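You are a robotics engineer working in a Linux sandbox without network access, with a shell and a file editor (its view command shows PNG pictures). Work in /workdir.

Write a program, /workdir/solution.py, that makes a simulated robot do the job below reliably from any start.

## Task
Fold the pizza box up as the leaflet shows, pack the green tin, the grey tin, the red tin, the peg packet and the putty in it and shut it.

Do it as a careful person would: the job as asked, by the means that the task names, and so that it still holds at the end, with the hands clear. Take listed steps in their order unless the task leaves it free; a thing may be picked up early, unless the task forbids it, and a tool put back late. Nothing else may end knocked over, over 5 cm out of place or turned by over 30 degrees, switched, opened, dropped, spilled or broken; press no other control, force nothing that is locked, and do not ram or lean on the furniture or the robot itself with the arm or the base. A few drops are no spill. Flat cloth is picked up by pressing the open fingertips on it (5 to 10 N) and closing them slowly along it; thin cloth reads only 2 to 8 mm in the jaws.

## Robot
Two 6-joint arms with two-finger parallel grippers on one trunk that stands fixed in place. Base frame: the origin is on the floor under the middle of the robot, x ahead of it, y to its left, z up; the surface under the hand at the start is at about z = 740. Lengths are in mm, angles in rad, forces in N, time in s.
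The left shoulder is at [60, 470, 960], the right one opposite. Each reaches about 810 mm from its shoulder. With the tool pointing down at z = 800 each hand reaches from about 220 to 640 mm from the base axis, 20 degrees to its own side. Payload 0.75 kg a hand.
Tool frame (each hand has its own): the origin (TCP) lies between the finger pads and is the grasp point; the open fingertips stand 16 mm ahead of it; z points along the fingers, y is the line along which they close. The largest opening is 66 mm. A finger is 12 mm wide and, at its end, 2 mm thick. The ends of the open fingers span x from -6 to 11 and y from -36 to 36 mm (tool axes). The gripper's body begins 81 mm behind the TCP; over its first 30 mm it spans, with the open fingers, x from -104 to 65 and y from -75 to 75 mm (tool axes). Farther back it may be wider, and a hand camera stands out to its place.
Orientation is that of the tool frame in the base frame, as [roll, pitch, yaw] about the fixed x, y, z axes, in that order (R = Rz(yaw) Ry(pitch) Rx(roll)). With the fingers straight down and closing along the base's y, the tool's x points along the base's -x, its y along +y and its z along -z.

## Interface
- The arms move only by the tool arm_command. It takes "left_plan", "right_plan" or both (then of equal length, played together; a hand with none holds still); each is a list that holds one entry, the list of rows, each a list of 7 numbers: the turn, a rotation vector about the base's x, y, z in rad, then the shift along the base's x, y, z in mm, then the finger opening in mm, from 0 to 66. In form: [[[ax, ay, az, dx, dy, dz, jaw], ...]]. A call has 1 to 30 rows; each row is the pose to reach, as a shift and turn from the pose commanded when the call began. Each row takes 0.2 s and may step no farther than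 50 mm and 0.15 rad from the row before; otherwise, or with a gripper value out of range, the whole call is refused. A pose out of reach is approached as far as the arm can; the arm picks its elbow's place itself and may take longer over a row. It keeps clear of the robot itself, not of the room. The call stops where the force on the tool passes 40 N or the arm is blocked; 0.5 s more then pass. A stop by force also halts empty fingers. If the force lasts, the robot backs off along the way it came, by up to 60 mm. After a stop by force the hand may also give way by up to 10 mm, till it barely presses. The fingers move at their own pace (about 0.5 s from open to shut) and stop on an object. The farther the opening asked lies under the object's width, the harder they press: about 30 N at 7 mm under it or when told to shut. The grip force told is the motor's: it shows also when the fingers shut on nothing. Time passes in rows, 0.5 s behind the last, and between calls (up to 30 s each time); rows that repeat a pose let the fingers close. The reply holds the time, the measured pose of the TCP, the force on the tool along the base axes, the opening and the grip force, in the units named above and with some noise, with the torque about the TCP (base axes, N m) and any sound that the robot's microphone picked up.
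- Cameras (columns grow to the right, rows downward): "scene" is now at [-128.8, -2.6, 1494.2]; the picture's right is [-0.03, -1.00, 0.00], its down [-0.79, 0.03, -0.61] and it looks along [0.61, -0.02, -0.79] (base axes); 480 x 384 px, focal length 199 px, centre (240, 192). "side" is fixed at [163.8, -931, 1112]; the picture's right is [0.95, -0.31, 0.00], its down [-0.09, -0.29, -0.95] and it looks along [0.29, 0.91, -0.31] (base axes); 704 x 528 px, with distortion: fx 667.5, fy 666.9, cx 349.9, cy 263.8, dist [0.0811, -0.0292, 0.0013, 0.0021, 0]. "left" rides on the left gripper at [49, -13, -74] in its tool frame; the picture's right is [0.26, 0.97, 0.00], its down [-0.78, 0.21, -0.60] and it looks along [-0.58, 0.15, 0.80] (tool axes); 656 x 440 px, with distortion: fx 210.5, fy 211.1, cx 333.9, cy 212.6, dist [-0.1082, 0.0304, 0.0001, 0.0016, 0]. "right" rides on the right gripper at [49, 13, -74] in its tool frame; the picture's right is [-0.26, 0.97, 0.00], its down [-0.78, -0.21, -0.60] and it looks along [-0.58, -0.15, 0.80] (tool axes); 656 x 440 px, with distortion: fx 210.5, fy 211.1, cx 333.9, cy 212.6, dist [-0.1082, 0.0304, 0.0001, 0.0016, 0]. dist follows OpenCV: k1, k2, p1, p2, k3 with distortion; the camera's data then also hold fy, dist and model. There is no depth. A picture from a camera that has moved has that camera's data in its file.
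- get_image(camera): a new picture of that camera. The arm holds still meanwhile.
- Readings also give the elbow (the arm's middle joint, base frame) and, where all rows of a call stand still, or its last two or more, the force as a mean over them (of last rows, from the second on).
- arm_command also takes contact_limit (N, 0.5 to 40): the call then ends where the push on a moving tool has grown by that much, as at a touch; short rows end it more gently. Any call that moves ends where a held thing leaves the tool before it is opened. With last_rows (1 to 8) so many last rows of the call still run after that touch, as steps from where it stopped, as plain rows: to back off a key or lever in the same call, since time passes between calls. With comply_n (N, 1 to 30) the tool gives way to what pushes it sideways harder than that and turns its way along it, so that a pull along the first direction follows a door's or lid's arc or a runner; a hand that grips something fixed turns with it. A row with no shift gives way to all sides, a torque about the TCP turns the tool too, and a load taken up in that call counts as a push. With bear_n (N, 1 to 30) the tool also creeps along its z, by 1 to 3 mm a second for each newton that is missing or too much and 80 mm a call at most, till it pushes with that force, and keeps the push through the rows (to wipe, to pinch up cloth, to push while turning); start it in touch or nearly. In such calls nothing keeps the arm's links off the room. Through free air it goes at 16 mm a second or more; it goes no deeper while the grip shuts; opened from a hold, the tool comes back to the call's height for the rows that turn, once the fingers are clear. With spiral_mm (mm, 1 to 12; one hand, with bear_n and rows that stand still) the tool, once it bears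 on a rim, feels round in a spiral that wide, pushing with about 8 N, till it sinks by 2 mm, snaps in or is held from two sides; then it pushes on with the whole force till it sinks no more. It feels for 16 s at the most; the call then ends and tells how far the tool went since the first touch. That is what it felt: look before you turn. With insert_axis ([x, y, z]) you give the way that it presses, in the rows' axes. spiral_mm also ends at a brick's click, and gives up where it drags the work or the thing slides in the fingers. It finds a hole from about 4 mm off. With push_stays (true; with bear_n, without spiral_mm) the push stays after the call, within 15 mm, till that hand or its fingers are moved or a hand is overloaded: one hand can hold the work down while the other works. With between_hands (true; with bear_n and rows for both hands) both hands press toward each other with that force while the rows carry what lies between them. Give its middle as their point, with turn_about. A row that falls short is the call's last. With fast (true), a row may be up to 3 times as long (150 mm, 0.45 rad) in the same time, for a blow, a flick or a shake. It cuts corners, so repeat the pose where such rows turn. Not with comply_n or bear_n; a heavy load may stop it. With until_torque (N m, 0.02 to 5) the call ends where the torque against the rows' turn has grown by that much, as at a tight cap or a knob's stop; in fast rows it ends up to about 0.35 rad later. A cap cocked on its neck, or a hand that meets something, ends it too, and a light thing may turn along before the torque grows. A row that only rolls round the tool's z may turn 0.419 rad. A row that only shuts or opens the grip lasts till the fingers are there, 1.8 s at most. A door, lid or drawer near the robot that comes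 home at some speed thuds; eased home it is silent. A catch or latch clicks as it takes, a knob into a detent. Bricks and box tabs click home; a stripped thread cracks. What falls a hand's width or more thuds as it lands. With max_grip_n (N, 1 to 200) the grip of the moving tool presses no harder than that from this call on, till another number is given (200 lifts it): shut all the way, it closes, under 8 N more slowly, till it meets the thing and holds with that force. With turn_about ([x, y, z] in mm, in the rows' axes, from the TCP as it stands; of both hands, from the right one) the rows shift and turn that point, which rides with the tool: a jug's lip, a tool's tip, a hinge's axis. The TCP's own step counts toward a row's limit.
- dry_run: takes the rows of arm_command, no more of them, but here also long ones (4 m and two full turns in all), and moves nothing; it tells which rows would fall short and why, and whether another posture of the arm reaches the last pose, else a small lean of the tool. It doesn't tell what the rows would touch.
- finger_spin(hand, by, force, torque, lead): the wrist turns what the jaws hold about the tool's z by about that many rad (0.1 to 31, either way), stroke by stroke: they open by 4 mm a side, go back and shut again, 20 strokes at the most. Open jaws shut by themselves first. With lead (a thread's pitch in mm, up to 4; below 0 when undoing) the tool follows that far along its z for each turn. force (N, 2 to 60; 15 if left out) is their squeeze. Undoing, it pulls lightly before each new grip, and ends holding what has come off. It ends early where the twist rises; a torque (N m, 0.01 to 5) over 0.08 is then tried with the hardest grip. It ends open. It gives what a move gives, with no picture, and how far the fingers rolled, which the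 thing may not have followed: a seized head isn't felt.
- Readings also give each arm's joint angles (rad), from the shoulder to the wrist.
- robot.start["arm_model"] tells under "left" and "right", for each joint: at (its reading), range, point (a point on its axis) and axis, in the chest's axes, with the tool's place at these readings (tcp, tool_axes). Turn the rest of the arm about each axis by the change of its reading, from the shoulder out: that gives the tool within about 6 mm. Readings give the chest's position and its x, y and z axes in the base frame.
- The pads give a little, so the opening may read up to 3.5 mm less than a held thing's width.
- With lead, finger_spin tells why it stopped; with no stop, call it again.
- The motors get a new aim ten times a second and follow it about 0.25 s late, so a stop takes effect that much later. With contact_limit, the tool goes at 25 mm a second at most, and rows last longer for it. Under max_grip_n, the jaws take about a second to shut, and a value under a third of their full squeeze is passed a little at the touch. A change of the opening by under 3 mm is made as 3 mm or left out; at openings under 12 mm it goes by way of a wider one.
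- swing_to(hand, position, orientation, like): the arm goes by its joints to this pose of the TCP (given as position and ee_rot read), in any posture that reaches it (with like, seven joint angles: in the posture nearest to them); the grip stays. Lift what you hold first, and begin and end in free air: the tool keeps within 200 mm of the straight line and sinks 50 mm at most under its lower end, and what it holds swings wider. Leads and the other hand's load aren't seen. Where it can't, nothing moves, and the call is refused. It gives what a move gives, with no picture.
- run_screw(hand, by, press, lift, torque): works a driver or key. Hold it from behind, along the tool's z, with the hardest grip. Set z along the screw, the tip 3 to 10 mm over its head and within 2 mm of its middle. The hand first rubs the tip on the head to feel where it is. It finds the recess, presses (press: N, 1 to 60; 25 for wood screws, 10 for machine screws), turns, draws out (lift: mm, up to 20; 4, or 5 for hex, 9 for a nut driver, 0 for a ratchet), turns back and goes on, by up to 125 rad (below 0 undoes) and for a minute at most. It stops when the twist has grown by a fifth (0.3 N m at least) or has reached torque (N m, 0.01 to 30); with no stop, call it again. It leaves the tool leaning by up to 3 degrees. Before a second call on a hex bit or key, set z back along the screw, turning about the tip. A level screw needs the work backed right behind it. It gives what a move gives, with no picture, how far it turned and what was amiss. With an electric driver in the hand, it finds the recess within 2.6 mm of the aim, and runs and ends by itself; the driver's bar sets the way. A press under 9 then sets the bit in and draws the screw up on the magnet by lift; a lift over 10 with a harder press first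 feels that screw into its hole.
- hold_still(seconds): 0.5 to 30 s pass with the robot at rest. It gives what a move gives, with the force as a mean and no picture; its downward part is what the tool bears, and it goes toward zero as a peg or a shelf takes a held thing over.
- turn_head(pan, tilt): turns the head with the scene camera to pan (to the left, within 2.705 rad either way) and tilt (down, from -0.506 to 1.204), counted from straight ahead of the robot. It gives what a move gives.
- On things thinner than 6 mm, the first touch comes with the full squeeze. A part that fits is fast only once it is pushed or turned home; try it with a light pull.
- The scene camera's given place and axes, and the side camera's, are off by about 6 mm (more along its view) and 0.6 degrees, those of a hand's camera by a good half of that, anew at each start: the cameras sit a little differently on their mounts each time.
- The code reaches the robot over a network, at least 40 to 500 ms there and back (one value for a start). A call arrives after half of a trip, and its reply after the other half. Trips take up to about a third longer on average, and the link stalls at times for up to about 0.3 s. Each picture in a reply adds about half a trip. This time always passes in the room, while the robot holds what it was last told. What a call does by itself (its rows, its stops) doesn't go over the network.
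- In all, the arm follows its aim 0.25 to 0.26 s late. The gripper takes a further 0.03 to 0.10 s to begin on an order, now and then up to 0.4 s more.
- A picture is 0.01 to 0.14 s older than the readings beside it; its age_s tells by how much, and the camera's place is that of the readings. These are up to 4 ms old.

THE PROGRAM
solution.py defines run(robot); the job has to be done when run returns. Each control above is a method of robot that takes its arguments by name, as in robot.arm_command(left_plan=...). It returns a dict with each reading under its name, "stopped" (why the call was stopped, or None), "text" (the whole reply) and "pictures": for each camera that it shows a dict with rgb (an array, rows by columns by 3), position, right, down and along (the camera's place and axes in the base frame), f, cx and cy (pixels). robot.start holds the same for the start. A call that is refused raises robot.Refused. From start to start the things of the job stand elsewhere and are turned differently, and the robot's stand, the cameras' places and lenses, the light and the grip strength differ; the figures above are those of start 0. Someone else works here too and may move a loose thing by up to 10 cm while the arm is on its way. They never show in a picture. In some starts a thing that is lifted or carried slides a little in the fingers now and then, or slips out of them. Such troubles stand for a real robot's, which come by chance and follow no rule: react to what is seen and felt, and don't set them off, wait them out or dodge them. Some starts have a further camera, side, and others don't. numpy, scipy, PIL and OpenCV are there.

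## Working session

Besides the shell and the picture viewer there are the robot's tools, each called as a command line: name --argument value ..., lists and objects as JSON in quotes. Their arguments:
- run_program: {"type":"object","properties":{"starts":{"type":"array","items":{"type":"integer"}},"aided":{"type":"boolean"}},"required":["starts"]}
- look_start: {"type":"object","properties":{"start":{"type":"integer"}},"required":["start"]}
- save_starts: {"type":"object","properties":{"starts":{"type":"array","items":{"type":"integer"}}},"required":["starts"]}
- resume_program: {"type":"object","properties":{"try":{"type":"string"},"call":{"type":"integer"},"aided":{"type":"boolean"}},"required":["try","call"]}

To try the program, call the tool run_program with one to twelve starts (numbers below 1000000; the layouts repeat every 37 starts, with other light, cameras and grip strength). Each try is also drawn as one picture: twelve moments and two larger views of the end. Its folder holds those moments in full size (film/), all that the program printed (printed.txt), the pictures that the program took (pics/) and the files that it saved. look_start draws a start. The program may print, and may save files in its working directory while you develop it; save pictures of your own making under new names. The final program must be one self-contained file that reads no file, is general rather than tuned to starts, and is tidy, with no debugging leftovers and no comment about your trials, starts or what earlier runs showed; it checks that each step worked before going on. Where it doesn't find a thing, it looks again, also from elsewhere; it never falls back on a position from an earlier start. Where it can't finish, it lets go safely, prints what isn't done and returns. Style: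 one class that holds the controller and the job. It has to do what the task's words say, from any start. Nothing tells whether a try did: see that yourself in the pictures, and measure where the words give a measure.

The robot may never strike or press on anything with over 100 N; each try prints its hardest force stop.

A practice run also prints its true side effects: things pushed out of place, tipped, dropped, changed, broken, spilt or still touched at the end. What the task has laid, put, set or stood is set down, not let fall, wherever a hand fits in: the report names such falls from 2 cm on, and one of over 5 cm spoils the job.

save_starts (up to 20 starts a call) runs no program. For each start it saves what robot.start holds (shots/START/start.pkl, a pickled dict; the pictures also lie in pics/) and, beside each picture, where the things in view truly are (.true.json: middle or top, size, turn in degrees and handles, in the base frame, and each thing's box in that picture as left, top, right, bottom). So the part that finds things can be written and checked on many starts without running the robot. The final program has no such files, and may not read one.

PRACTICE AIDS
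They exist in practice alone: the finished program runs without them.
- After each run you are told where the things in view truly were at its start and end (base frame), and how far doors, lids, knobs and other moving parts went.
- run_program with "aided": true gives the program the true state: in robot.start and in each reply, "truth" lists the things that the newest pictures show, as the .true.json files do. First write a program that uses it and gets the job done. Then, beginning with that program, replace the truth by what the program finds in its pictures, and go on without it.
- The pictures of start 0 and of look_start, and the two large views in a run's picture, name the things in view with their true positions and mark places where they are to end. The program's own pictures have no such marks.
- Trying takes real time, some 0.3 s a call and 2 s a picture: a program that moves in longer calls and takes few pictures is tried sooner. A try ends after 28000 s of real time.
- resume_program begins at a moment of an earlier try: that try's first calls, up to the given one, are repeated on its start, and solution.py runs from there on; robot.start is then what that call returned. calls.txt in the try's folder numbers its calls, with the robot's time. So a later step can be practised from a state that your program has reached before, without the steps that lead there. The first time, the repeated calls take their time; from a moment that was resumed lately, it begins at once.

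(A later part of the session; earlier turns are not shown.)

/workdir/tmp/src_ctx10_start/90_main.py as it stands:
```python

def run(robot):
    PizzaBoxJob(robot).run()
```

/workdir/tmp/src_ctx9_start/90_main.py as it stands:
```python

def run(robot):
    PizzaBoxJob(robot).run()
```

```bash
cd /workdir && cat src/10_head.py && cat src/35_things.py
```

```text
"""Fold a pizza box from its flat blank, pack five things into it and shut it.

The arms are soft and their readings are off, so the program first calibrates arms and cameras on
the outline of the blank. It then keeps a model of the box (its place and the angle of each crease),
plans every fold in that model and fits the model to new pictures to check the fold.

Lengths are in mm and forces in N. Folds and leans are in degrees, joints and headings in rad.
A place is x, y and heading on the table; a pose or frame is a 4 x 4 matrix.
"""

import re
from contextlib import suppress
from functools import partial
from itertools import product
from types import SimpleNamespace

import cv2
import numpy as np
from scipy.ndimage import map_coordinates
from scipy.spatial.transform import Rotation

# ---------------------------------------------------------------- the robot
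HANDS = {"left": 1, "right": -1}
JOINTS = [0, 1, 3, 4, 5, 6]  # the readings that belong to moving joints
TABLE_Z = 740.0
STAND_X, STAND_Z = 179.0, 833.0  # front edge of the robot's stand
TIP = np.array([3.0, 0.0, 16.0])  # middle between the fingertips, from the TCP
TIP_HALF = 5.3  # half the width of a fingertip
TIP_CORNERS = np.array([[TIP_HALF, -33.3, -0.3], [TIP_HALF, 33.3, -0.3]])
OPEN = 66.0
UP = np.array([0.0, 0.0, 1.0])
DOWN = np.diag([-1.0, 1.0, -1.0])  # rotation of a hand that points straight down
BASE = np.eye(4)
CALL_ROWS, ROW_TIME, ROW_SHIFT, ROW_TURN = 30, 0.2, 48.0, 0.14
MOST_PUSH = 30.0
LEAST_BEND = 0.62  # of an elbow

# The hand as boxes in the fingertip frame: from and to in x, in y from its middle, and in z.
FINGER_BOXES = np.array([[-9, 9, 0, 7, -12, 0], [-14, 14, 0, 12, -26, -12],
                         [-20, 20, 0, 19, -44, -26], [-27, 27, 0, 28, -91, -44]])
BODY_BOXES = np.array([[-30, 30, 0, 75, -116, -91], [30, 62, 0, 28, -111, -91],
                       [-113, -30, 0, 25, -151, -111], [-33, 33, 0, 33, -245, -116]])

# Joint lag in rad: sag per unit of gravity load, and friction without and with that load.
LINK_WEIGHTS = np.array([0.8, 0.35, 1.0])
SAG = np.array([0.0, 24.8, 26.3, 74.0, 49.0, 0.0]) / 1000
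FRICTION = np.array([4.9, 1.2, 6.0, 2.2, 2.0, 5.0]) / 1000
LOAD_FRICTION = np.array([0.0, 14.5, 3.7, 9.0, 9.0, 0.0]) / 1000
STIFFNESS = np.array([90, 265, 227, 78, 80, 20]) * 1000.0  # N mm per rad

# Spread of what is calibrated: joint zeros, shift and tilt of an arm's foot, camera mount.
ARM_SPREAD = np.array([.015, .012, .012, .045, .045, .045, 8, 8, 5, .003, .003,
                       2.5, 2.5, 3, .004, .004, .004])
CAMERA_SPREAD = np.array([5, 5, 8, .008, .008, .008])

# Where the left and the right hand look from: x, y, height, yaw, lean along x and along y.
BOX_STATION = ((395, 125, 160, -90, 0, 10), (395, -300, 200, 90, 0, -10))
SEARCH_STATIONS = (((500, 150, 210, 0, -18, 8), (500, -220, 210, 0, -18, -5)),
                   ((390, 70, 200, 0, -8, 12), (390, -250, 200, 0, -8, 0)),
                   ((570, 250, 190, 0, -22, 0), (560, -350, 190, 0, -18, 0)),
                   ((300, 130, 200, 0, 0, 5), (300, -250, 200, 0, 0, -5)))

# ---------------------------------------------------------------- the box
# Box frame: origin on the table under the middle of the floor, u across the blank away from
# the robot, v toward the front wall, w up. Creases and ends are measured on the flat blank.
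CARD = 2.8
SIDE_U, WALL_V, EAR_V, WALL_H = 91.5, 96.6, 93.2, 53.0
TOP_V, INNER_V, INNER_END_V = 149.6, 156.3, 206.3
WING_U, WING_END_U, FLAP_V, FLAP_END_V = 86.9, 131.5, 332.6, 378.0
FAR, FRONT = np.array([1.0, 0.0, 0.0]), np.array([0.0, 1.0, 0.0])
SIDES = {1: "far", -1: "near"}
FRONT_U = 5.0  # where the left hand works on the front wall
FOLD_KEPT = 0.6  # the share of a fold that stays when the card springs back
WORK_PLACE = np.array([395.0, -12.0, 0.0])  # both hands reach every panel here
PACK_PLACE = np.array([345.0, -12.0, 0.0])  # leaves room for a hand behind the far side
GUESSES = np.array([(0, 0, 0), (0, 70, 0), (0, -70, 0), (0, 0, 0.4), (0, 0, -0.4),
                    (-70, 0, 0), (70, 0, 0)])  # shifts from which a displaced box is sought

# ---------------------------------------------------------------- the things to pack
# A colour is a cone in the plane of red over green and blue over green (logarithms against the
# white table): its direction, its half opening in degrees, and where its apex lies.
THINGS = {
    name: SimpleNamespace(size=np.array(size, float), round=size[0] == size[1],
                          hue=np.array(hue), opening=opening, apex=apex)
    for name, size, hue, opening, apex in (
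        ("green tin", (33, 33, 24), (-0.99, -0.15), 22, 0.18),
        ("grey tin", (33, 33, 24), (-0.7, 0.7), 33, -0.14),
        ("red tin", (33, 33, 24), (1.0, -0.05), 28, 0.18),
        ("peg packet", (53, 36, 18), (0.08, -1.0), 16, 0.2),
        ("putty", (58, 34, 20), (-0.6, 0.8), 26, 0.15))}
SURE, DOUBTFUL = 0.75, 0.45  # scores of a sighting
TIN_HOMES = np.array([(-54, 32), (0, 44), (54, 32)])  # in the box frame
BLOCK_HOMES = np.array([(-36, -40), (36, -40)])
PARKING = WORK_PLACE[:2] + ([(179, v) for v in range(-343, 213, 15)] + [(130, 202)])
LEAFLET_X, LEAFLET_SLOPE = 610.0, 0.5  # the hands stay this side of where the leaflet leans


def mirrored(half):
    """An outline that is symmetric in u, from its one half."""
    return half + [(-u, v) for u, v in reversed(half)]


def make_panels():
    """Each panel's parent, a point and the direction of its crease, and its flat outline."""
    table = {
        "floor": (None, (0, 0), (1, 0), mirrored([(SIDE_U, WALL_V), (SIDE_U, -WALL_V)])),
        "front": ("floor", (0, WALL_V), (1, 0), mirrored([(92.5, TOP_V), (92.5, WALL_V)])),
        "top": ("front", (0, TOP_V), (1, 0), mirrored([(88.7, INNER_V), (88.7, TOP_V)])),
        "inner": ("top", (0, INNER_V), (1, 0), mirrored(
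            [(33, INNER_END_V), (34, 209.2), (67, 209.2), (68, INNER_END_V), (86, INNER_END_V),
             (88.5, INNER_V)])),
        "back": ("floor", (0, -WALL_V), (-1, 0), mirrored([(90, -WALL_V), (90, -TOP_V)])),
        "lid": ("back", (0, -TOP_V), (-1, 0), mirrored([(WING_U, -TOP_V), (WING_U, -FLAP_V)])),
        "flap": ("lid", (0, -FLAP_V), (-1, 0), mirrored([(82.3, -FLAP_V), (70.2, -FLAP_END_V)])),
    }
    side = [(SIDE_U, EAR_V), (144.4, EAR_V), (144.4, -EAR_V), (SIDE_U, -EAR_V)]
    front_ear = [(94, EAR_V), (94, 152), (132.4, 152), (142.3, 133.5), (142.3, EAR_V)]
    back_ear = [(142.3, -EAR_V), (142.3, -134), (132.6, -153.4), (94, -153.4), (94, -EAR_V)]
    wing = [(WING_U, -157.7), (98.4, -160.9), (107.7, -168.2), (116.8, -179.5),
            (124.1, -191.5), (WING_END_U, -207.7), (WING_END_U, -309.8), (WING_U, -327.6)]
    for s, name in SIDES.items():
        for part, parent, point, axis, outline in (
                ("side", "floor", (SIDE_U, 0), (0, -s), side),
                ("front ear", name + " side", (118, EAR_V), (1, 0), front_ear),
                ("back ear", name + " side", (118, -EAR_V), (-1, 0), back_ear),
                ("wing", "lid", (WING_U, -241), (0, -s), wing)):
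            table[f"{name} {part}"] = (parent, (s * point[0], point[1]), axis,
                                       [(s * u, v) for u, v in outline[::s]])
    return {name: SimpleNamespace(parent=parent, point=np.array([*point, CARD / 2]),
                                  axis=np.array([*axis, 0.0]),
                                  outline=np.array([(u, v, CARD / 2) for u, v in outline]))
            for name, (parent, point, axis, outline) in table.items()}


PANELS = make_panels()


# ---------------------------------------------------------------- geometry
def cos(degrees):
    """The cosine of an angle in degrees."""
    return np.cos(np.radians(degrees))


def sin(degrees):
    """The sine of an angle in degrees."""
    return np.sin(np.radians(degrees))


def unit(vector):
    """The vector, or each of several, at length one."""
    vector = np.asarray(vector, float)
    return vector / (np.linalg.norm(vector, axis=-1, keepdims=True) + 1e-12)


def turn(vector):
    """The rotation matrix of a rotation vector."""
    return cv2.Rodrigues(np.asarray(vector, float))[0]


def turn_vector(rotation):
    """The rotation vector of a rotation matrix."""
    return Rotation.from_matrix(rotation).as_rotvec()


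def turn_deg(axis, degrees):
    """The rotation by so many degrees about an axis."""
    return turn(unit(axis) * np.radians(degrees))


def pose(rotation=None, position=(0, 0, 0)):
    """A pose from its rotation and position."""
    result = np.eye(4)
    if rotation is not None:
        result[:3, :3] = rotation
    result[:3, 3] = position
    return result


def inverse(frame):
    """The inverse of a frame."""
    return pose(frame[:3, :3].T, -frame[:3, :3].T @ frame[:3, 3])


def apply(frame, points):
    """Points that are given in a frame, in that frame's parent."""
    return np.asarray(points, float) @ frame[:3, :3].T + frame[:3, 3]


def about(rotation, point):
    """The frame that rotates about a point."""
    return pose(rotation, point - rotation @ point)


def shifted(frame, shift):
    """The frame, moved without a turn."""
    return pose(frame[:3, :3], frame[:3, 3] + shift)


def on_table(place):
    """The frame of a place on the table."""
    return pose(turn((0, 0, place[2])), (place[0], place[1], TABLE_Z))


def step_toward(start, end):
    """The end pose, or the pose on the way to it that one row may reach."""
    shift, spin = end[:3, 3] - start[:3, 3], turn_vector(end[:3, :3] @ start[:3, :3].T)
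    share = 1 / max(1, np.linalg.norm(shift) / ROW_SHIFT, np.linalg.norm(spin) / ROW_TURN)
    return pose(turn(share * spin) @ start[:3, :3], start[:3, 3] + share * shift)


def tool(yaw=0.0, lean_u=0.0, lean_v=0.0):
    """A hand's rotation: rolled by yaw, the wrist leaning toward +v, then toward +u."""
    lean = turn_deg((0, 1, 0), lean_u) @ turn_deg((-1, 0, 0), lean_v)
    return lean @ turn_deg(UP, yaw) @ DOWN


def stop(position, rotation, jaw=0.0, push=(0, 0, 0), finger=(0, 0, 0)):
    """A waypoint. The position is that of the middle between the fingertips, or else that of
    the lowest inner corner of the fingertip which lies in the direction `finger`."""
    side = np.sign(np.round(rotation[:, 1] @ finger, 3))
    lowest = np.clip(-60 * rotation[2, 0], -TIP_HALF, TIP_HALF) * np.any(finger)
    return SimpleNamespace(pose=pose(rotation, position - rotation @ (lowest, side * jaw / 2, 0)),
                           jaw=float(jaw), push=np.array(push, float))


def stop_at(frame, jaw=0.0, lift=0.0):
    """A waypoint at a pose, or so much above it."""
    return stop(frame[:3, 3] + lift * UP, frame[:3, :3], jaw)


def carried(frame, waypoint):
    """A waypoint that is given in a frame, in that frame's parent."""
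    return SimpleNamespace(pose=frame @ waypoint.pose, jaw=waypoint.jaw,
                           push=frame[:3, :3] @ waypoint.push)


def panel_frames(angles):
    """For each panel the map from flat-blank coordinates to the box frame."""
    frames = {None: np.eye(4)}
    for name, panel in PANELS.items():
        fold = about(turn_deg(panel.axis, angles.get(name, 0.0)), panel.point)
        frames[name] = frames[panel.parent] @ fold
    del frames[None]
    return frames


def folded(angles, owners, points, weight=1.0):
    """Points of the flat blank (directions, with weight 0) in the frame of the folded box."""
    frames = np.array(list(panel_frames(angles).values()))[owners]
    return np.einsum("nij,nj->ni", frames[:, :3, :3], points) + weight * frames[:, :3, 3]


def within(outline, points):
    """Which of the 2D points lie inside the polygon."""
    x, y = points[..., 0, None], points[..., 1, None]
    a, b = outline, np.roll(outline, -1, axis=0)
    cross = a[:, 0] + (y - a[:, 1]) * (b[:, 0] - a[:, 0]) / (b[:, 1] - a[:, 1] + 1e-9)
    return (((a[:, 1] > y) != (b[:, 1] > y)) & (x < cross)).sum(-1) % 2 == 1


def on_blank(points):
    """Which of the points, in the box frame, the flat blank covers."""
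    return np.any([within(panel.outline, points) for panel in PANELS.values()], axis=0)


def make_rim(step=4.0):
    """Points round all panels of the flat blank, their outward normals and their panels."""
    points, normals, owners = [], [], []
    for k, panel in enumerate(PANELS.values()):
        for a, b in zip(panel.outline, np.roll(panel.outline, -1, axis=0)):
            length, along = np.linalg.norm(b - a), unit(b - a)
            for t in np.linspace(2, length - 2, int(length / step)) if length > 6 else ():
                points.append(a + along * t)
                normals.append(np.cross(UP, along))
                owners.append(k)
    return SimpleNamespace(points=np.array(points), normals=np.array(normals),
                           owners=np.array(owners))


RIM = make_rim()


def cast(eye, points, level=0.0):
    """Where the lines from the eye through the points meet a level above the table."""
    drop = np.maximum(eye[2] - points[..., 2:], 10)
    return eye[:2] + (points - eye)[..., :2] * (eye[2] - level) / drop


def top_face(name, place):
    """The outline of a thing's top face, with its height above the table."""
    thing, angles = THINGS[name], np.radians(np.arange(0, 360, 22.5))
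    ring = np.c_[np.cos(angles), np.sin(angles)]
    if not thing.round:
        ring /= np.abs(ring).max(1, keepdims=True)
    return apply(on_table(place), np.c_[ring / 2, np.ones(16)] * thing.size) - TABLE_Z * UP


def clearance(target, jaw, obstacles, load=None):
    """The least distance of the hand, and of a load of that size, from the obstacle points,
    or of the hand's body from the table."""
    boxes = [FINGER_BOXES + (0, 0, jaw / 2, jaw / 2, 0, 0), BODY_BOXES]
    if load is not None:
        boxes.append([[-load[0] / 2, load[0] / 2, 0, jaw / 2, -load[2], 8]])
    boxes, local = np.vstack(boxes)[:, None], apply(inverse(target), obstacles)
    local[:, 1] = np.abs(local[:, 1])
    local = local[(np.abs(local[:, 0]) < 150) & (local[:, 1] < 110)]
    beyond = np.maximum(np.maximum(boxes[..., ::2] - local, local - boxes[..., 1::2]), 0)
    rise = np.c_[[target[2, 0], -abs(target[2, 1]), target[2, 2]]]
    lowest = (BODY_BOXES.reshape(-1, 3, 2) * rise).min(2).sum(1).min() + target[2, 3]
    return min(np.sqrt((beyond ** 2).sum(-1).min(initial=35.0 ** 2)), lowest - TABLE_Z - 6)


# ---------------------------------------------------------------- fitting
def climb(score, values, steps, scales):
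    """Raise the score by trying steps, ever finer ones; return the values and their score."""
    best = score(values)
    for scale, step in product(scales, steps):
        for candidate in [values + k * scale * step for k in (-1, 1, -2, 2, -3, 3)]:
            gain = score(candidate) - best
            if gain > 0:
                values, best = candidate, best + gain
    return values, best


def descend(values, prior, spread, terms):
    """Robust Gauss-Newton steps on the values, in place. A term holds a misfit function,
< truncated lines 328-363 >
...0] + lens[0, 2]
    row = (y * gain + p1 * (r2 + 2 * y * y) + 2 * p2 * x * y) * lens[1, 1] + lens[1, 2]
    height, width = view.tan.shape
    seen = ahead & (column > 3) & (column < width - 4) & (row > 3) & (row < height - 4)
    return np.stack([column, row], axis=-1), seen


def sample(image, pixels):
    """The image's values at these pixels, interpolated."""
    return map_coordinates(image, [pixels[..., 1], pixels[..., 0]], order=1, mode="nearest")


def plan_grid(low, high, cell, height=0.0):
    """A grid of points at a height above the table."""
    x, y = np.meshgrid(*(np.arange(a, b, cell) for a, b in zip(low, high)), indexing="ij")
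    return np.stack([x, y, np.full(x.shape, TABLE_Z + height)], axis=-1)


def covered(votes, grid, polygons):
    """The sum of the votes on a grid that lie within any of the polygons."""
    mask, cell = np.zeros(votes.shape, np.uint8), grid[1, 0, 0] - grid[0, 0, 0]
    for polygon in polygons:
        corners = (polygon - grid[0, 0, :2])[:, ::-1] * 16 / cell
        cv2.fillPoly(mask, [np.round(corners).astype(np.int32)], 1, shift=4)
    return float((votes * mask).sum())


def shades(colour):
    """Lightness, red over green and blue over green, as logarithms against the table nearby."""
    red, green, blue = np.moveaxis(np.log(colour + 10), 2, 0)
    logs = np.dstack([(red + green + blue) / 3, red - green, blue - green])
    least = colour.min(2)
    white = np.median(logs[least >= np.percentile(least, 92)], axis=0)
    plain = (np.abs(logs - white) < (0.45, 0.08, 0.1)).all(2)[..., None] + np.float32(1e-4)
    sums = np.dstack([(logs - white) * (plain > 1), plain])[::8, ::8]
    sums = cv2.resize(cv2.GaussianBlur(sums, (0, 0), 7), least.shape[::-1])
    return logs - white - sums[..., :3] / (sums[..., 3:] + 0.02)


def likeness(view, name):
    """For each pixel, from 0 to 1, whether it has the colour of the thing."""
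    thing, tint = THINGS[name], view.shade[..., 1:]
    along, across = tint @ thing.hue, tint @ (thing.hue[::-1] * (1, -1))
    depth = (along - thing.apex) * sin(thing.opening) - np.abs(across) * cos(thing.opening)
    return np.clip(0.5 + depth / 0.03, 0, 1)


def ring_mean(plan, cell, inner, outer, weight=np.ones_like):
    """For each cell of a plan the mean over a ring round it, weighted according to the bearing."""
    count = int(outer / cell) + 1
    x, y = np.mgrid[-count:count + 1, -count:count + 1] * cell
    ring = np.clip(0.5 + np.minimum(np.hypot(x, y) - inner, outer - np.hypot(x, y)) / cell, 0, 1)
    return cv2.filter2D(plan.astype(np.float32), -1, ring * weight(np.arctan2(y, x)) / ring.sum())


def roundness(plan, cell, inner, outer):
    """For each cell of a plan, up to 1, how clearly an edge runs round it between these radii."""
    def weight(wave, sector, bearing):
        return 6 * wave(2 * bearing) * (bearing // (np.pi / 3) % 6 == sector)

    dx, dy = np.gradient(plan, cell)
    power = dx * dx + dy * dy + 0.02 ** 2
    parts = (((dx * dx - dy * dy) / power, np.cos), (2 * dx * dy / power, np.sin))
    sectors = [sum(ring_mean(part, cell, inner, outer, partial(weight, wave, sector))
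                   for part, wave in parts) for sector in range(6)]
    return (np.mean(sectors, axis=0) + np.min(sectors, axis=0)) / 2


def image_normals(view, camera, points, normals, tangents):
    """Pixels of points on an edge, the edge's outward normals there, and which are in view."""
    pixels, seen = project(view, camera, points)
    along = project(view, camera, points + tangents)[0] - pixels
    across = unit(np.stack([along[:, 1], -along[:, 0]], axis=1))
    outward = project(view, camera, points + normals)[0] - pixels
    return pixels, across * np.sign((outward * across).sum(1))[:, None], seen


def strongest_step(strength, offsets, reach):
    """For each row of edge strengths, the sub-pixel offset of its best peak and the peak."""
    rows = np.arange(len(strength))
    best = 3 + np.argmax(strength[:, 3:-3] * np.exp(-0.5 * (offsets[3:-3] / reach) ** 2), axis=1)
    near = best[:, None] + np.arange(-3, 4)
    peak = strength[rows, best]
    weight = np.maximum(strength[rows[:, None], near] - 0.4 * peak[:, None], 0) + 1e-9
    return (weight * offsets[near]).sum(1) / weight.sum(1), peak


def fingertip_pixels(views):
    """The corners of the two open fingertips, which stay dark in all views of a hand."""
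    bright = np.percentile([view.colour.max(2) for view in views], 75, axis=0)
    expected = project(views[0], camera_mount(views[0].name), TIP_CORNERS)[0]
    corners = []
    for (column, row), side in zip((expected - 25).astype(int), (-1, 1)):
        patch = cv2.resize(bright[row:row + 50, column:column + 50], None, fx=4, fy=4,
                           interpolation=cv2.INTER_CUBIC)
        dark = patch < np.percentile(patch, [3, 70]).mean()
        _, labels, stats, _ = cv2.connectedComponentsWithStats(dark.astype(np.uint8))
        ys, xs = np.nonzero(labels == 1 + stats[1:, cv2.CC_STAT_AREA].argmax())
        k = np.argmin(ys + 0.5 * side * xs)
        corners.append([column + (xs[k] - 1.5) / 4, row + (ys[k] - 2.5) / 4])
    return np.array(corners)


    # ------------------------------------------------------------ carrying things
    def obstacles(self, name, place):
        """Points that a hand must keep clear of when it takes or sets the thing at this place."""
        rim = self.rim()[::2]
        y, height = (grid.ravel() for grid in np.mgrid[-480:420:20, 0:320:20])
        leaflet = np.c_[max(LEAFLET_X, place[0] + 35) + LEAFLET_SLOPE * height, y, TABLE_Z + height]
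        stand = np.linspace((STAND_X, -300, STAND_Z), (STAND_X, 300, STAND_Z), 31)
        others = [top_face(other, self.things[other]) + TABLE_Z * UP
                  for other in self.things if other != name]
        return np.vstack([apply(self.box(), rim[rim[:, 2] > 10]), leaflet, stand, *others])

    def awkwardness(self, hand, target, jaw, obstacles, load=None):
        """A cost for how near a pose is to the arm's limits and to the obstacles."""
        slack = self.slack(hand, target)
        room = clearance(target, jaw, obstacles, load) if slack > -0.1 else 0
        return max(0, 15 - 100 * slack, 15 - 400 * slack) + 150 / room if room > 2.5 else np.inf

    def grips(self, name):
        """For each hand, width, lean and tilt the best grip on the thing: its cost, the hand's
        pose in the thing's frame, and the roll of the wrist."""
        thing, start = THINGS[name], on_table(self.things[name])
        around, grips = self.obstacles(name, self.things[name]), {}
        yaws = range(0, 360, 15 if thing.round else 90)
        tilts = (0,) if thing.round else (-10, 0, 10)
        for hand, yaw, tilt, lean in product(HANDS, yaws, tilts, range(-55, 56, 5)):
            height = 4.5 + TIP_HALF * abs(sin(lean)) + 0.3 * abs(tilt) + 3 * (abs(lean) > 50)
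            position = (-np.clip(50 - abs(lean), 3, 10) * sin(lean), 0, height)
            hold = pose(turn_deg(UP, yaw)) @ pose(turn_deg(FAR, tilt) @ tool(0, lean), position)
            width = thing.size[0 if yaw % 180 else 1]
            cost = (abs(lean) + 1.5 * abs(tilt) + 2.5 * (width - thing.size[1])
                    + self.awkwardness(hand, start @ hold, min(width + 20, OPEN), around))
            if cost < grips.get((hand, width, lean, tilt), (np.inf,))[0]:
                grips[hand, width, lean, tilt] = cost, hold, self.joints_for(hand, start @ hold)[5]
        return grips

    def plan_carry(self, name, targets):
        """The best hand, grip and end pose. A target holds x, y, heading, height and a cost."""
        grips, around = self.grips(name), self.obstacles(name, WORK_PLACE)
        best = SimpleNamespace(cost=np.inf)
        pairs = [(grips[key][0] + target[4], key, target) for key in grips for target in targets]
        for least, key, (*place, level, _) in sorted(pairs):
            if least + 12 > best.cost:
                break
            (hand, width, *_), (_, hold, roll) = key, grips[key]
            end = shifted(on_table(place) @ hold, (level - 1) * UP)
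            cost = least + self.awkwardness(hand, end, width + 14, around, THINGS[name].size)
            if cost < best.cost:
                cost += 2 * abs(self.joints_for(hand, end)[5] - roll)
            if cost < best.cost:
                best = SimpleNamespace(cost=cost, hand=hand, hold=hold, width=width, end=end,
                                       place=np.array(place))
        if best.cost == np.inf:
            raise RuntimeError(f"no hand gets at the {name}")
        self.dbg(f"plan {name} {self.things[name]} {best.hand} lean {np.degrees(np.arccos(-best.hold[2, 2])):.0f} w {best.width} to {best.place} cost {best.cost:.0f}")
        return best

    def approach(self, name, targets):
        """Bring a hand over the thing, following it until it lies where it was last seen."""
        for _ in range(5):
            plan, expected = self.plan_carry(name, targets), self.things[name]
            goals = {hand: stop((340, 330 * s - 60, TABLE_Z + 220), tool(0, 0, 10 * s), OPEN)
                     for hand, s in HANDS.items()}
            goals[plan.hand] = stop_at(on_table(expected) @ plan.hold, OPEN, 42)
            self.travel(goals, BASE, linger=True)
            if self.glance(plan.hand, name, expected):
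                return plan
        raise RuntimeError(f"the {name} isn't where it seemed to be")

    def way_over(self, name, plan, start):
        """Waypoints that carry the thing as low as the obstacles allow."""
        around, size = self.obstacles(name, start[:3, 3]), THINGS[name].size

        def least_lift(frame):
            for lift in range(15, 160, 8):
                if clearance(shifted(frame, lift * UP), plan.width, around, size) > 10:
                    break
            return lift

        poses = list(map(self.between(plan.hand, start, plan.end)[0], np.linspace(0, 1, 14)))
        lifts = list(map(least_lift, poses))
        return [stop_at(frame, 0, min(max(lifts[:k + 2]), max(lifts[max(k - 1, 0):])))
                for k, frame in enumerate(poses)]

    def carry(self, name, targets):
        """Take the thing to the best of the targets, set it down and see where it lies."""
        plan = self.approach(name, targets)
        hand, start = plan.hand, on_table(self.things.pop(name)) @ plan.hold
        wide, ajar = min(plan.width + 20, OPEN), min(plan.width + 14, OPEN)
        self.move({hand: [stop_at(start, wide, 26), stop_at(start, wide)]}, 70, BASE)
        if abs(self.grip(hand, 0) + 1.5 - plan.width) > 4.5:
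            self.dbg("missed", hand)
            raise RuntimeError(f"the fingers missed the {name}")
        self.dbg("took", hand)
        self.move({hand: self.way_over(name, plan, start)}, 110, BASE)
        if self.gap(hand) < plan.width - 8:
            raise RuntimeError(f"the {name} slipped from the fingers")
        self.move({hand: [stop_at(plan.end)]}, 50, BASE)
        self.dbg("set", hand)
        self.grip(hand, ajar)
        above = stop_at(plan.end, OPEN, 65)
        self.move({hand: [stop_at(plan.end, ajar, 35), above, above]}, 90, BASE)
        self.glance(hand, name, plan.place)

    def vacant(self, name, spot):
        """Whether the other things leave room for this one at the spot."""
        return all(np.hypot(*(place[:2] - spot))
                   > (THINGS[name].size[0] + THINGS[other].size[0]) / 2 + 12
                   for other, place in self.things.items() if other != name)

    def in_way(self, name, place, margin=8.0):
        """Whether the blank or a finger will need the room that the thing takes at this place."""
        outline = top_face(name, place)
        points = outline + margin * unit(outline - outline.mean(0))
        local = [apply(inverse(on_table(stage)), points)
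                 for stage in np.linspace(self.place, WORK_PLACE, 9)[1:]]
        u, v, _ = local[-1].T
        fingers = (np.abs(u) < 176) & (np.abs(v + 31) < 27) | (np.abs(u) < 40) & (v > 0) & (v < 330)
        return fingers.any() or on_blank(np.array(local)).any()

    def in_box(self, name, place, margin=0.0):
        """Whether the thing at this place lies in the box, clear of where wings and flap go."""
        u, v, _ = apply(inverse(self.box()), top_face(name, place)).T
        return max(np.abs(u).max(), np.abs(v + 6).max()) < 79 - margin

    def remoteness(self, spot):
        """By how much a spot lies beyond the reach of an upright hand."""
        return max(0, min(np.hypot(*(arm.shoulder[:2] - spot)) for arm in self.arms.values()) - 585)

    def parking(self, name, extra=0.0):
        """Targets beside the blank, the cheaper the nearer they are to the thing and to an arm."""
        headings = np.arange(0, 360, 30) if THINGS[name].round else np.r_[60:121:15, 240:301:15]
        targets = []
        for spot in filter(partial(self.vacant, name), PARKING):
            way = np.hypot(*(self.things[name][:2] - spot))
            targets += [(*spot, heading, 0.0, extra + 0.4 * self.remoteness(spot) + 0.05 * way)
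                        for heading in np.radians(headings)
                        if not self.in_way(name, (*spot, heading), 14)]
        return targets

    def slots(self, name):
        """Targets in the box: the tins belong in a row at the front, the packets behind them."""
        homes, targets = TIN_HOMES if THINGS[name].round else BLOCK_HOMES, []
        for u, v in product(range(-54, 55, 18), range(-64, 45, 12)):
            spot = apply(self.box(), (u, v, 0))[:2]
            cost = 1.5 * np.linalg.norm(homes - (u, v), axis=1).min()
            if self.vacant(name, spot):
                targets += [(*spot, heading, CARD, cost)
                            for heading in self.place[2] + np.radians(np.arange(0, 360, 30))
                            if self.in_box(name, (*spot, heading), 6)]
        return targets

    def make_room(self):
        """Move those of the things to pack aside that lie where the blank is to be folded."""
        for _ in range(4):
            self.find(*THINGS)
            blocking = [name for name in THINGS if self.in_way(name, self.things[name])]
            if not blocking:
                return
            for name in sorted(blocking, key=lambda name: -abs(self.things[name][1])):
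                self.carry(name, self.parking(name))
        raise RuntimeError("things still lie in the way")

    def pack(self, name):
        """Put a thing in the box; one that lies far off may first be set down nearer."""
        self.goal = PACK_PLACE
        self.straighten(25, 8)
        if name not in self.things:
            self.find(name)
        for detour in (60, 120, 300, 300):
            place = self.things[name]
            if self.in_box(name, place):
                return
            nearer = self.parking(name, detour - 0.5 * self.remoteness(place[:2]))
            self.carry(name, self.slots(name) + nearer)
        raise RuntimeError(f"the {name} isn't in the box")
```

```bash
cd /workdir && cat src/20_ctrl.py && cat src/90_main.py && ls runs | tail -8
```

```text
class PizzaBoxJob:
    """The controller of both arms, their perception, and the job itself.

    A step that doesn't work out raises RuntimeError, and is tried again after a new look.
    """

    def __init__(self, robot):
        self.robot = robot
        self.reply = robot.start
        self.arms = {hand: self.make_arm(hand) for hand in HANDS}
        self.errors = {name: np.zeros(len(ARM_SPREAD if name in HANDS else CAMERA_SPREAD))
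                       for name in robot.start["pictures"]}
        self.place, self.goal = np.zeros(3), WORK_PLACE  # where the box is and should be
        self.angles = dict.fromkeys(PANELS, 0.0)
        self.loose = ()  # the creases being worked on, whose angles are in doubt
        self.things = {}
        self.sounds = []
        for hand in HANDS:
            self.resync(hand)

    # ------------------------------------------------------------ kinematics
    def make_arm(self, hand):
        """An arm's measures from the robot's model, and room for the state of its command."""
        model = self.reply["arm_model"][hand]
        points = np.array(model["point"])[JOINTS] + np.round(self.reply["chest position"])
        upper = points[2] - points[1]
        forward = np.cross(model["axis"][1], (0, 0, 1))
        return SimpleNamespace(
            shoulder=points[1], upper=np.linalg.norm(upper),
            kink=np.arctan2(upper @ forward, upper[2]) - model["at"][1],
            fore=np.linalg.norm(points[4] - points[2]),
            hand=TIP + (0, 0, np.linalg.norm(np.subtract(model["tcp"], model["point"][5]))),
            limits=np.array(model["range"])[JOINTS], sense=-HANDS[hand], jaw=OPEN,
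            joints=None, command=None, drift=np.zeros(6), push=np.zeros(3), most_push=MOST_PUSH)

    def chain(self, hand, joints):
        """Fingertip pose, joint places and joint axes of the nominal arm."""
        arm, q = self.arms[hand], joints
        waist = turn((0, 0, arm.sense * q[0]))
        fore = waist @ turn((0, q[1] + q[2] - np.pi / 2, 0)) @ turn((arm.sense * q[3], 0, 0))
        end = fore @ turn((0, q[4], 0)) @ turn((arm.sense * q[5], 0, 0)) @ turn((0, np.pi / 2, 0))
        lift = q[1] + arm.kink
        elbow = arm.shoulder + waist @ (np.sin(lift), 0, np.cos(lift)) * arm.upper
        wrist = elbow + fore[:, 0] * arm.fore
        places = np.array([arm.shoulder, arm.shoulder, elbow, wrist, wrist, wrist])
        axes = np.array([arm.sense * waist[:, 2], waist[:, 1], waist[:, 1],
                         arm.sense * fore[:, 0], fore[:, 1], arm.sense * end[:, 2]])
        return pose(end, wrist + end @ arm.hand), places, axes

    def nominal_joints(self, hand, target):
        """Joint angles of the nominal arm for a fingertip pose, elbow up and wrist down."""
        arm = self.arms[hand]
        x, y, z = target[:3, 3] - target[:3, :3] @ arm.hand - arm.shoulder
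        a, b = arm.upper, arm.fore
        c = min(np.linalg.norm([x, y, z]), a + b - 0.01)
        lift = np.arctan2(np.hypot(x, y), z) - np.arccos((a * a + c * c - b * b) / (2 * a * c))
        bend = np.pi - np.arccos((a * a + b * b - c * c) / (2 * a * b))
        heading = np.arctan2(y, x)
        fore = turn((0, 0, heading)) @ turn((0, lift + bend - np.pi / 2, 0))
        rest = fore.T @ target[:3, :3] @ turn((0, -np.pi / 2, 0))
        return np.array([arm.sense * heading, lift - arm.kink, bend + arm.kink,
                         arm.sense * np.arctan2(rest[1, 0], -rest[2, 0]),
                         np.arccos(np.clip(rest[0, 0], -1, 1)),
                         arm.sense * np.arctan2(rest[0, 1], rest[0, 2])])

    def foot_error(self, hand):
        """How the arm's foot stands off its nominal pose."""
        error = self.errors[hand]
        return shifted(about(turn((*error[9:11], 0)), self.arms[hand].shoulder), error[6:9])

    def tip_at(self, hand, joints):
        """The calibrated pose of the fingertips at these joint readings."""
        return self.foot_error(hand) @ self.chain(hand, joints + self.errors[hand][:6])[0]

    def joints_for(self, hand, target):
        """The joint readings at which the fingertips have this pose."""
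        nominal = self.nominal_joints(hand, inverse(self.foot_error(hand)) @ target)
        return nominal - self.errors[hand][:6]

    def slack(self, hand, target):
        """How far (rad) the pose keeps the joints from their limits and singular postures."""
        joints, limits = self.joints_for(hand, target), self.arms[hand].limits
        return min(*(joints - limits[:, 0] - 0.08), *(limits[:, 1] - 0.08 - joints),
                   joints[2] - LEAST_BEND, joints[4] - 0.25)

    def reachable(self, hand, target, margin=0.1):
        """The pose, leant toward the shoulder by as much as the arm needs to reach it."""
        axis = np.cross(UP, self.arms[hand].shoulder - target[:3, 3])
        for degrees in range(60):
            leant = pose(turn_deg(axis, degrees) @ target[:3, :3], target[:3, 3])
            if self.joints_for(hand, leant)[2] > LEAST_BEND + margin:
                break
        return leant

    def read_joints(self, hand):
        """The joint readings, taken from the TCP's pose, which is told more finely."""
        rotation = Rotation.from_euler("xyz", self.reply[hand + "_ee_rot"]).as_matrix()
        return self.nominal_joints(
            hand, pose(rotation, self.reply[hand + "_position"] + rotation @ TIP))

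    def gap(self, hand):
        """The measured opening of the fingers."""
        return self.reply[hand + "_finger_gap"]

    def tip(self, hand):
        """Where the fingertips have got to."""
        return self.tip_at(hand, self.read_joints(hand))

    def aim(self, hand):
        """Where the fingertips were last sent."""
        return self.tip_at(hand, self.arms[hand].joints)

    def lag(self, hand):
        """How far the fingertips are from where they were sent, in the box's axes."""
        return (self.tip(hand) - self.aim(hand))[:3, 3] @ self.box()[:3, :3]

    def strain(self, hand, joints):
        """How far the joints must be overdriven for the fingertips to push as wanted."""
        arm, (frame, places, axes) = self.arms[hand], self.chain(hand, joints)
        push = arm.push / max(1, np.linalg.norm(arm.push) / arm.most_push)
        return np.cross(axes, frame[:3, 3] - places) @ push / STIFFNESS

    def command_for(self, hand, joints, drift):
        """The TCP command that lands the soft arm on these joints when they move as in drift."""
        frame, places, axes = self.chain(hand, joints)
        masses = np.array([places[2], places[4], places[4] + 100 * frame[:3, 2]])
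        levers = np.cross(masses[None] - places[:, None], (0, 0, -0.001))
        moments = np.einsum("jmk,jk->jm", levers, axes)
        moments[3:, 0] = 0
        load = moments @ LINK_WEIGHTS
        sent = joints - SAG * load + drift * (FRICTION + LOAD_FRICTION * np.abs(load))
        sent += self.strain(hand, joints)
        return self.chain(hand, sent)[0] @ pose(None, -TIP)

    # ------------------------------------------------------------ motion
    def resync(self, hand):
        """Take the command from the readings, where it isn't known."""
        arm = self.arms[hand]
        arm.joints, arm.drift, arm.push = self.read_joints(hand), np.zeros(6), np.zeros(3)
        arm.command = self.command_for(hand, arm.joints, arm.drift)

    def anchor(self, hand):
        """Command the hand to where it is, so that its command is known again."""
        self.resync(hand)
        with suppress(self.robot.Refused):
            self.swing(hand, self.tip(hand))

    def swing(self, hand, target):
        """Go to a pose in free air by an absolute command, so that the command is known."""
        arm = self.arms[hand]
        joints = self.joints_for(hand, target)
        drift = np.clip((joints - arm.joints) / 0.02, -1, 1)
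        command = self.command_for(hand, joints, drift)
        self.reply = self.robot.swing_to(
            hand=hand, position=command[:3, 3].tolist(),
            orientation=Rotation.from_matrix(command[:3, :3]).as_euler("xyz").tolist(),
            like=np.insert(joints, 2, 0.0).tolist())
        arm.joints, arm.drift, arm.command = joints, drift, command

    def between(self, hand, start, end):
        """A function for the poses from start to end, with the way's length and angle.
        The wrist rolls the way that its range allows."""
        normal = np.cross(start[:3, 2], end[:3, 2])
        lean = unit(normal) * np.arctan2(np.linalg.norm(normal), start[:3, 2] @ end[:3, 2])
        roll = turn_vector((turn(lean) @ start[:3, :3]).T @ end[:3, :3])[2]
        wrist = self.joints_for(hand, end)[5] - self.joints_for(hand, start)[5]
        roll += 2 * np.pi * round((self.arms[hand].sense * wrist - roll) / (2 * np.pi))
        shift = end[:3, 3] - start[:3, 3]

        def at(t):
            return pose(turn(lean * t) @ start[:3, :3] @ turn((0, 0, roll * t)),
                        start[:3, 3] + shift * t)

        return at, np.linalg.norm(shift), np.hypot(np.linalg.norm(lean), roll)

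    def last_stop(self, hand):
        """The hand's last waypoint in the base frame."""
        arm = self.arms[hand]
        return SimpleNamespace(pose=self.aim(hand), jaw=arm.jaw, push=arm.push)

    def move(self, paths, speed=150.0, frame=None):
        """Lead the hands through their waypoints, which are given in the box frame unless another
        frame is named. Two hands keep step waypoint by waypoint."""
        frame = self.box() if frame is None else frame
        stops = {hand: [self.last_stop(hand)] + [carried(frame, point) for point in path]
                 for hand, path in paths.items()}
        for hand, path in stops.items():
            for point in path[1:]:
                point.pose = self.reachable(hand, point.pose, -0.1)
        rows = {hand: [] for hand in paths}
        for k in range(max(map(len, stops.values())) - 1):
            ends = {hand: (path + path[-1:] * (k + 1))[k:k + 2] for hand, path in stops.items()}
            legs, count = {}, 0.01
            for hand, (a, b) in ends.items():
                legs[hand], length, angle = self.between(hand, a.pose, b.pose)
                count = max(count, (length + abs(b.jaw - a.jaw) / 4) / (speed * ROW_TIME),
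                            angle / np.clip(speed / 500, 0.04, 0.11),
                            np.linalg.norm(b.push - a.push) / 3)
            for t in np.linspace(0, 1, int(np.ceil(count - 0.001)) + 1)[1:]:
                for hand, (a, b) in ends.items():
                    rows[hand].append(SimpleNamespace(
                        pose=legs[hand](t), jaw=a.jaw + (b.jaw - a.jaw) * t,
                        push=a.push + (b.push - a.push) * t))
        # The jaws answer about a row sooner than the arm does, so they are told a row later.
        if any(len({point.jaw for point in path}) > 1 for path in stops.values()):
            for hand, points in rows.items():
                jaws = [self.arms[hand].jaw] + [point.jaw for point in points]
                rows[hand] = [SimpleNamespace(pose=point.pose, jaw=jaw, push=point.push)
                              for point, jaw in zip(points + points[-1:], jaws)]
        self.play(rows)

    def plan(self, hand, points):
        """The rows of one call for these waypoints (base frame)."""
        arm, rows = self.arms[hand], []
        origin = arm.command
        for point in points:
            before = arm.joints + self.strain(hand, arm.joints)
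            arm.joints = self.joints_for(hand, point.pose)
            arm.push, arm.jaw = point.push, float(np.clip(point.jaw, 0, OPEN))
            step = arm.joints + self.strain(hand, arm.joints) - before
            arm.drift = np.clip(arm.drift + step / 0.0005, -1, 1)
            arm.command = step_toward(arm.command, self.command_for(hand, arm.joints, arm.drift))
            rows.append([*turn_vector(arm.command[:3, :3] @ origin[:3, :3].T).tolist(),
                         *(arm.command[:3, 3] - origin[:3, 3]).tolist(), arm.jaw])
        return rows

    def play(self, rows):
        """Send waypoints (base frame) as they are, one a row."""
        if any(self.slack(hand, point.pose) < -0.2 for hand in rows for point in rows[hand]):
            raise RuntimeError("a pose is out of reach")
        while any(rows.values()):
            self.reply = self.robot.arm_command(
                **{hand + "_plan": [self.plan(hand, rows[hand][:CALL_ROWS])] for hand in rows})
            self.sounds += re.findall(r"\w+", str(self.reply.get("heard")))
            short = [hand for hand in rows if hand + " hand out of reach" in self.reply["text"]]
            done = self.take_up(rows, self.reply["stopped"]) if self.reply["stopped"] else CALL_ROWS
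            for hand in short:
                self.anchor(hand)
            rows = {hand: points[done:] for hand, points in rows.items()}

    def take_up(self, rows, reason):
        """After a harmless stop, bring both hands back to where they left off, and tell the row.
        Card that yields between the jaws reads as a slip; a press that was too firm is eased."""
        goals = {hand: [self.last_stop(hand)] for hand in HANDS}
        pushes = {hand: min(np.linalg.norm(arm.push), arm.most_push)
                  for hand, arm in self.arms.items()}
        harmless = "held thing" in reason
        for hand, push in pushes.items():
            if hand in reason and "force" in reason and push > 19.5:
                self.arms[hand].most_push, harmless = push - 4, min(pushes.values()) < 12
            self.anchor(hand)
        row = re.search(r"row (\d+)", reason)
        if not (row and harmless):
            raise RuntimeError(reason)
        goals.update({hand: points[:int(row[1])][-1:] for hand, points in rows.items()})
        self.move({hand: [stop_at(point.pose, point.jaw), point]
                   for hand, (point,) in goals.items()}, 40, BASE)
        return int(row[1])

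    def grip(self, hand, jaw):
        """Set the finger opening with the arm at rest; return the opening reached."""
        self.arms[hand].jaw = float(jaw)
        self.play({hand: [self.last_stop(hand)] * 2})
        return self.gap(hand)

    def here(self, hand):
        """The hand's last waypoint in the box frame."""
        return carried(inverse(self.box()), self.last_stop(hand))

    def raised(self, hand, height):
        """The hand's last waypoint without its push and at least this high."""
        now = self.here(hand)
        return stop([*now.pose[:2, 3], max(height, now.pose[2, 3])], now.pose[:3, :3], now.jaw)

    def eased(self, hand, waypoint):
        """A waypoint in free air, leant as far as the arm needs to reach it."""
        leant = self.reachable(hand, self.box() @ waypoint.pose, 0)
        return stop_at(inverse(self.box()) @ leant, waypoint.jaw)

    def travel(self, goals, frame=None, linger=False):
        """Go up, over the box and down to a waypoint for each hand."""
        height, paths = max(90, self.box_top() + 30), {}
        for hand, goal in goals.items():
            if frame is not None:
                goal = carried(inverse(self.box()) @ frame, goal)
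            above = stop_at(goal.pose, goal.jaw, max(0, height - goal.pose[2, 3]))
            paths[hand] = [self.eased(hand, self.raised(hand, height)), self.eased(hand, above)]
            paths[hand] += [goal] * (1 + linger)
        self.move(paths)

    def hold_down(self, hand, spot, rotation, force, brace=(0, 0), **waiting):
        """Press the box on the table with the shut fingers, braced sideways against the coming
        push. The other hand goes to its waiting place meanwhile."""
        self.travel({hand: stop([*spot, 10], rotation, finger=UP), **waiting})
        self.move({hand: [stop([*spot, CARD - 0.8], rotation, finger=UP),
                          stop([*spot, CARD - 0.8], rotation, 0, [*brace, -force], UP)]}, 25)

    def let_up(self, hand):
        """End the hand's push and lift it off."""
        now = self.here(hand)
        self.move({hand: [self.raised(hand, 0), self.raised(hand, now.pose[2, 3] + 8)]}, 40)

    def let_go(self):
        """Set down what is carried, release what is pinched and draw both hands back."""
        for hand in HANDS:
            self.move({hand: [self.raised(hand, 0)]}, 40)
            now = self.here(hand)
            if self.gap(hand) > now.jaw + 14:
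                self.move({hand: [stop([*now.pose[:2, 3], 9], now.pose[:3, :3])]}, 40)
            if self.gap(hand) > now.jaw + 0.8:
                self.grip(hand, min(self.gap(hand) + 20, OPEN))
        paths = {}
        for hand in HANDS:
            now = self.here(hand)
            back = -now.pose[:3, 2] if now.pose[2, 3] > WALL_H + 10 else UP
            paths[hand] = [stop_at(shifted(now.pose, 60 * back), now.jaw)]
        self.move(paths, 60)

def run(robot):
    """Fold, pack and shut the pizza box."""
    PizzaBoxJob(robot).run()
081_start500
081_start59
081_start66
081_start777
082_start108
082_start33
082_start34
082_start71
```

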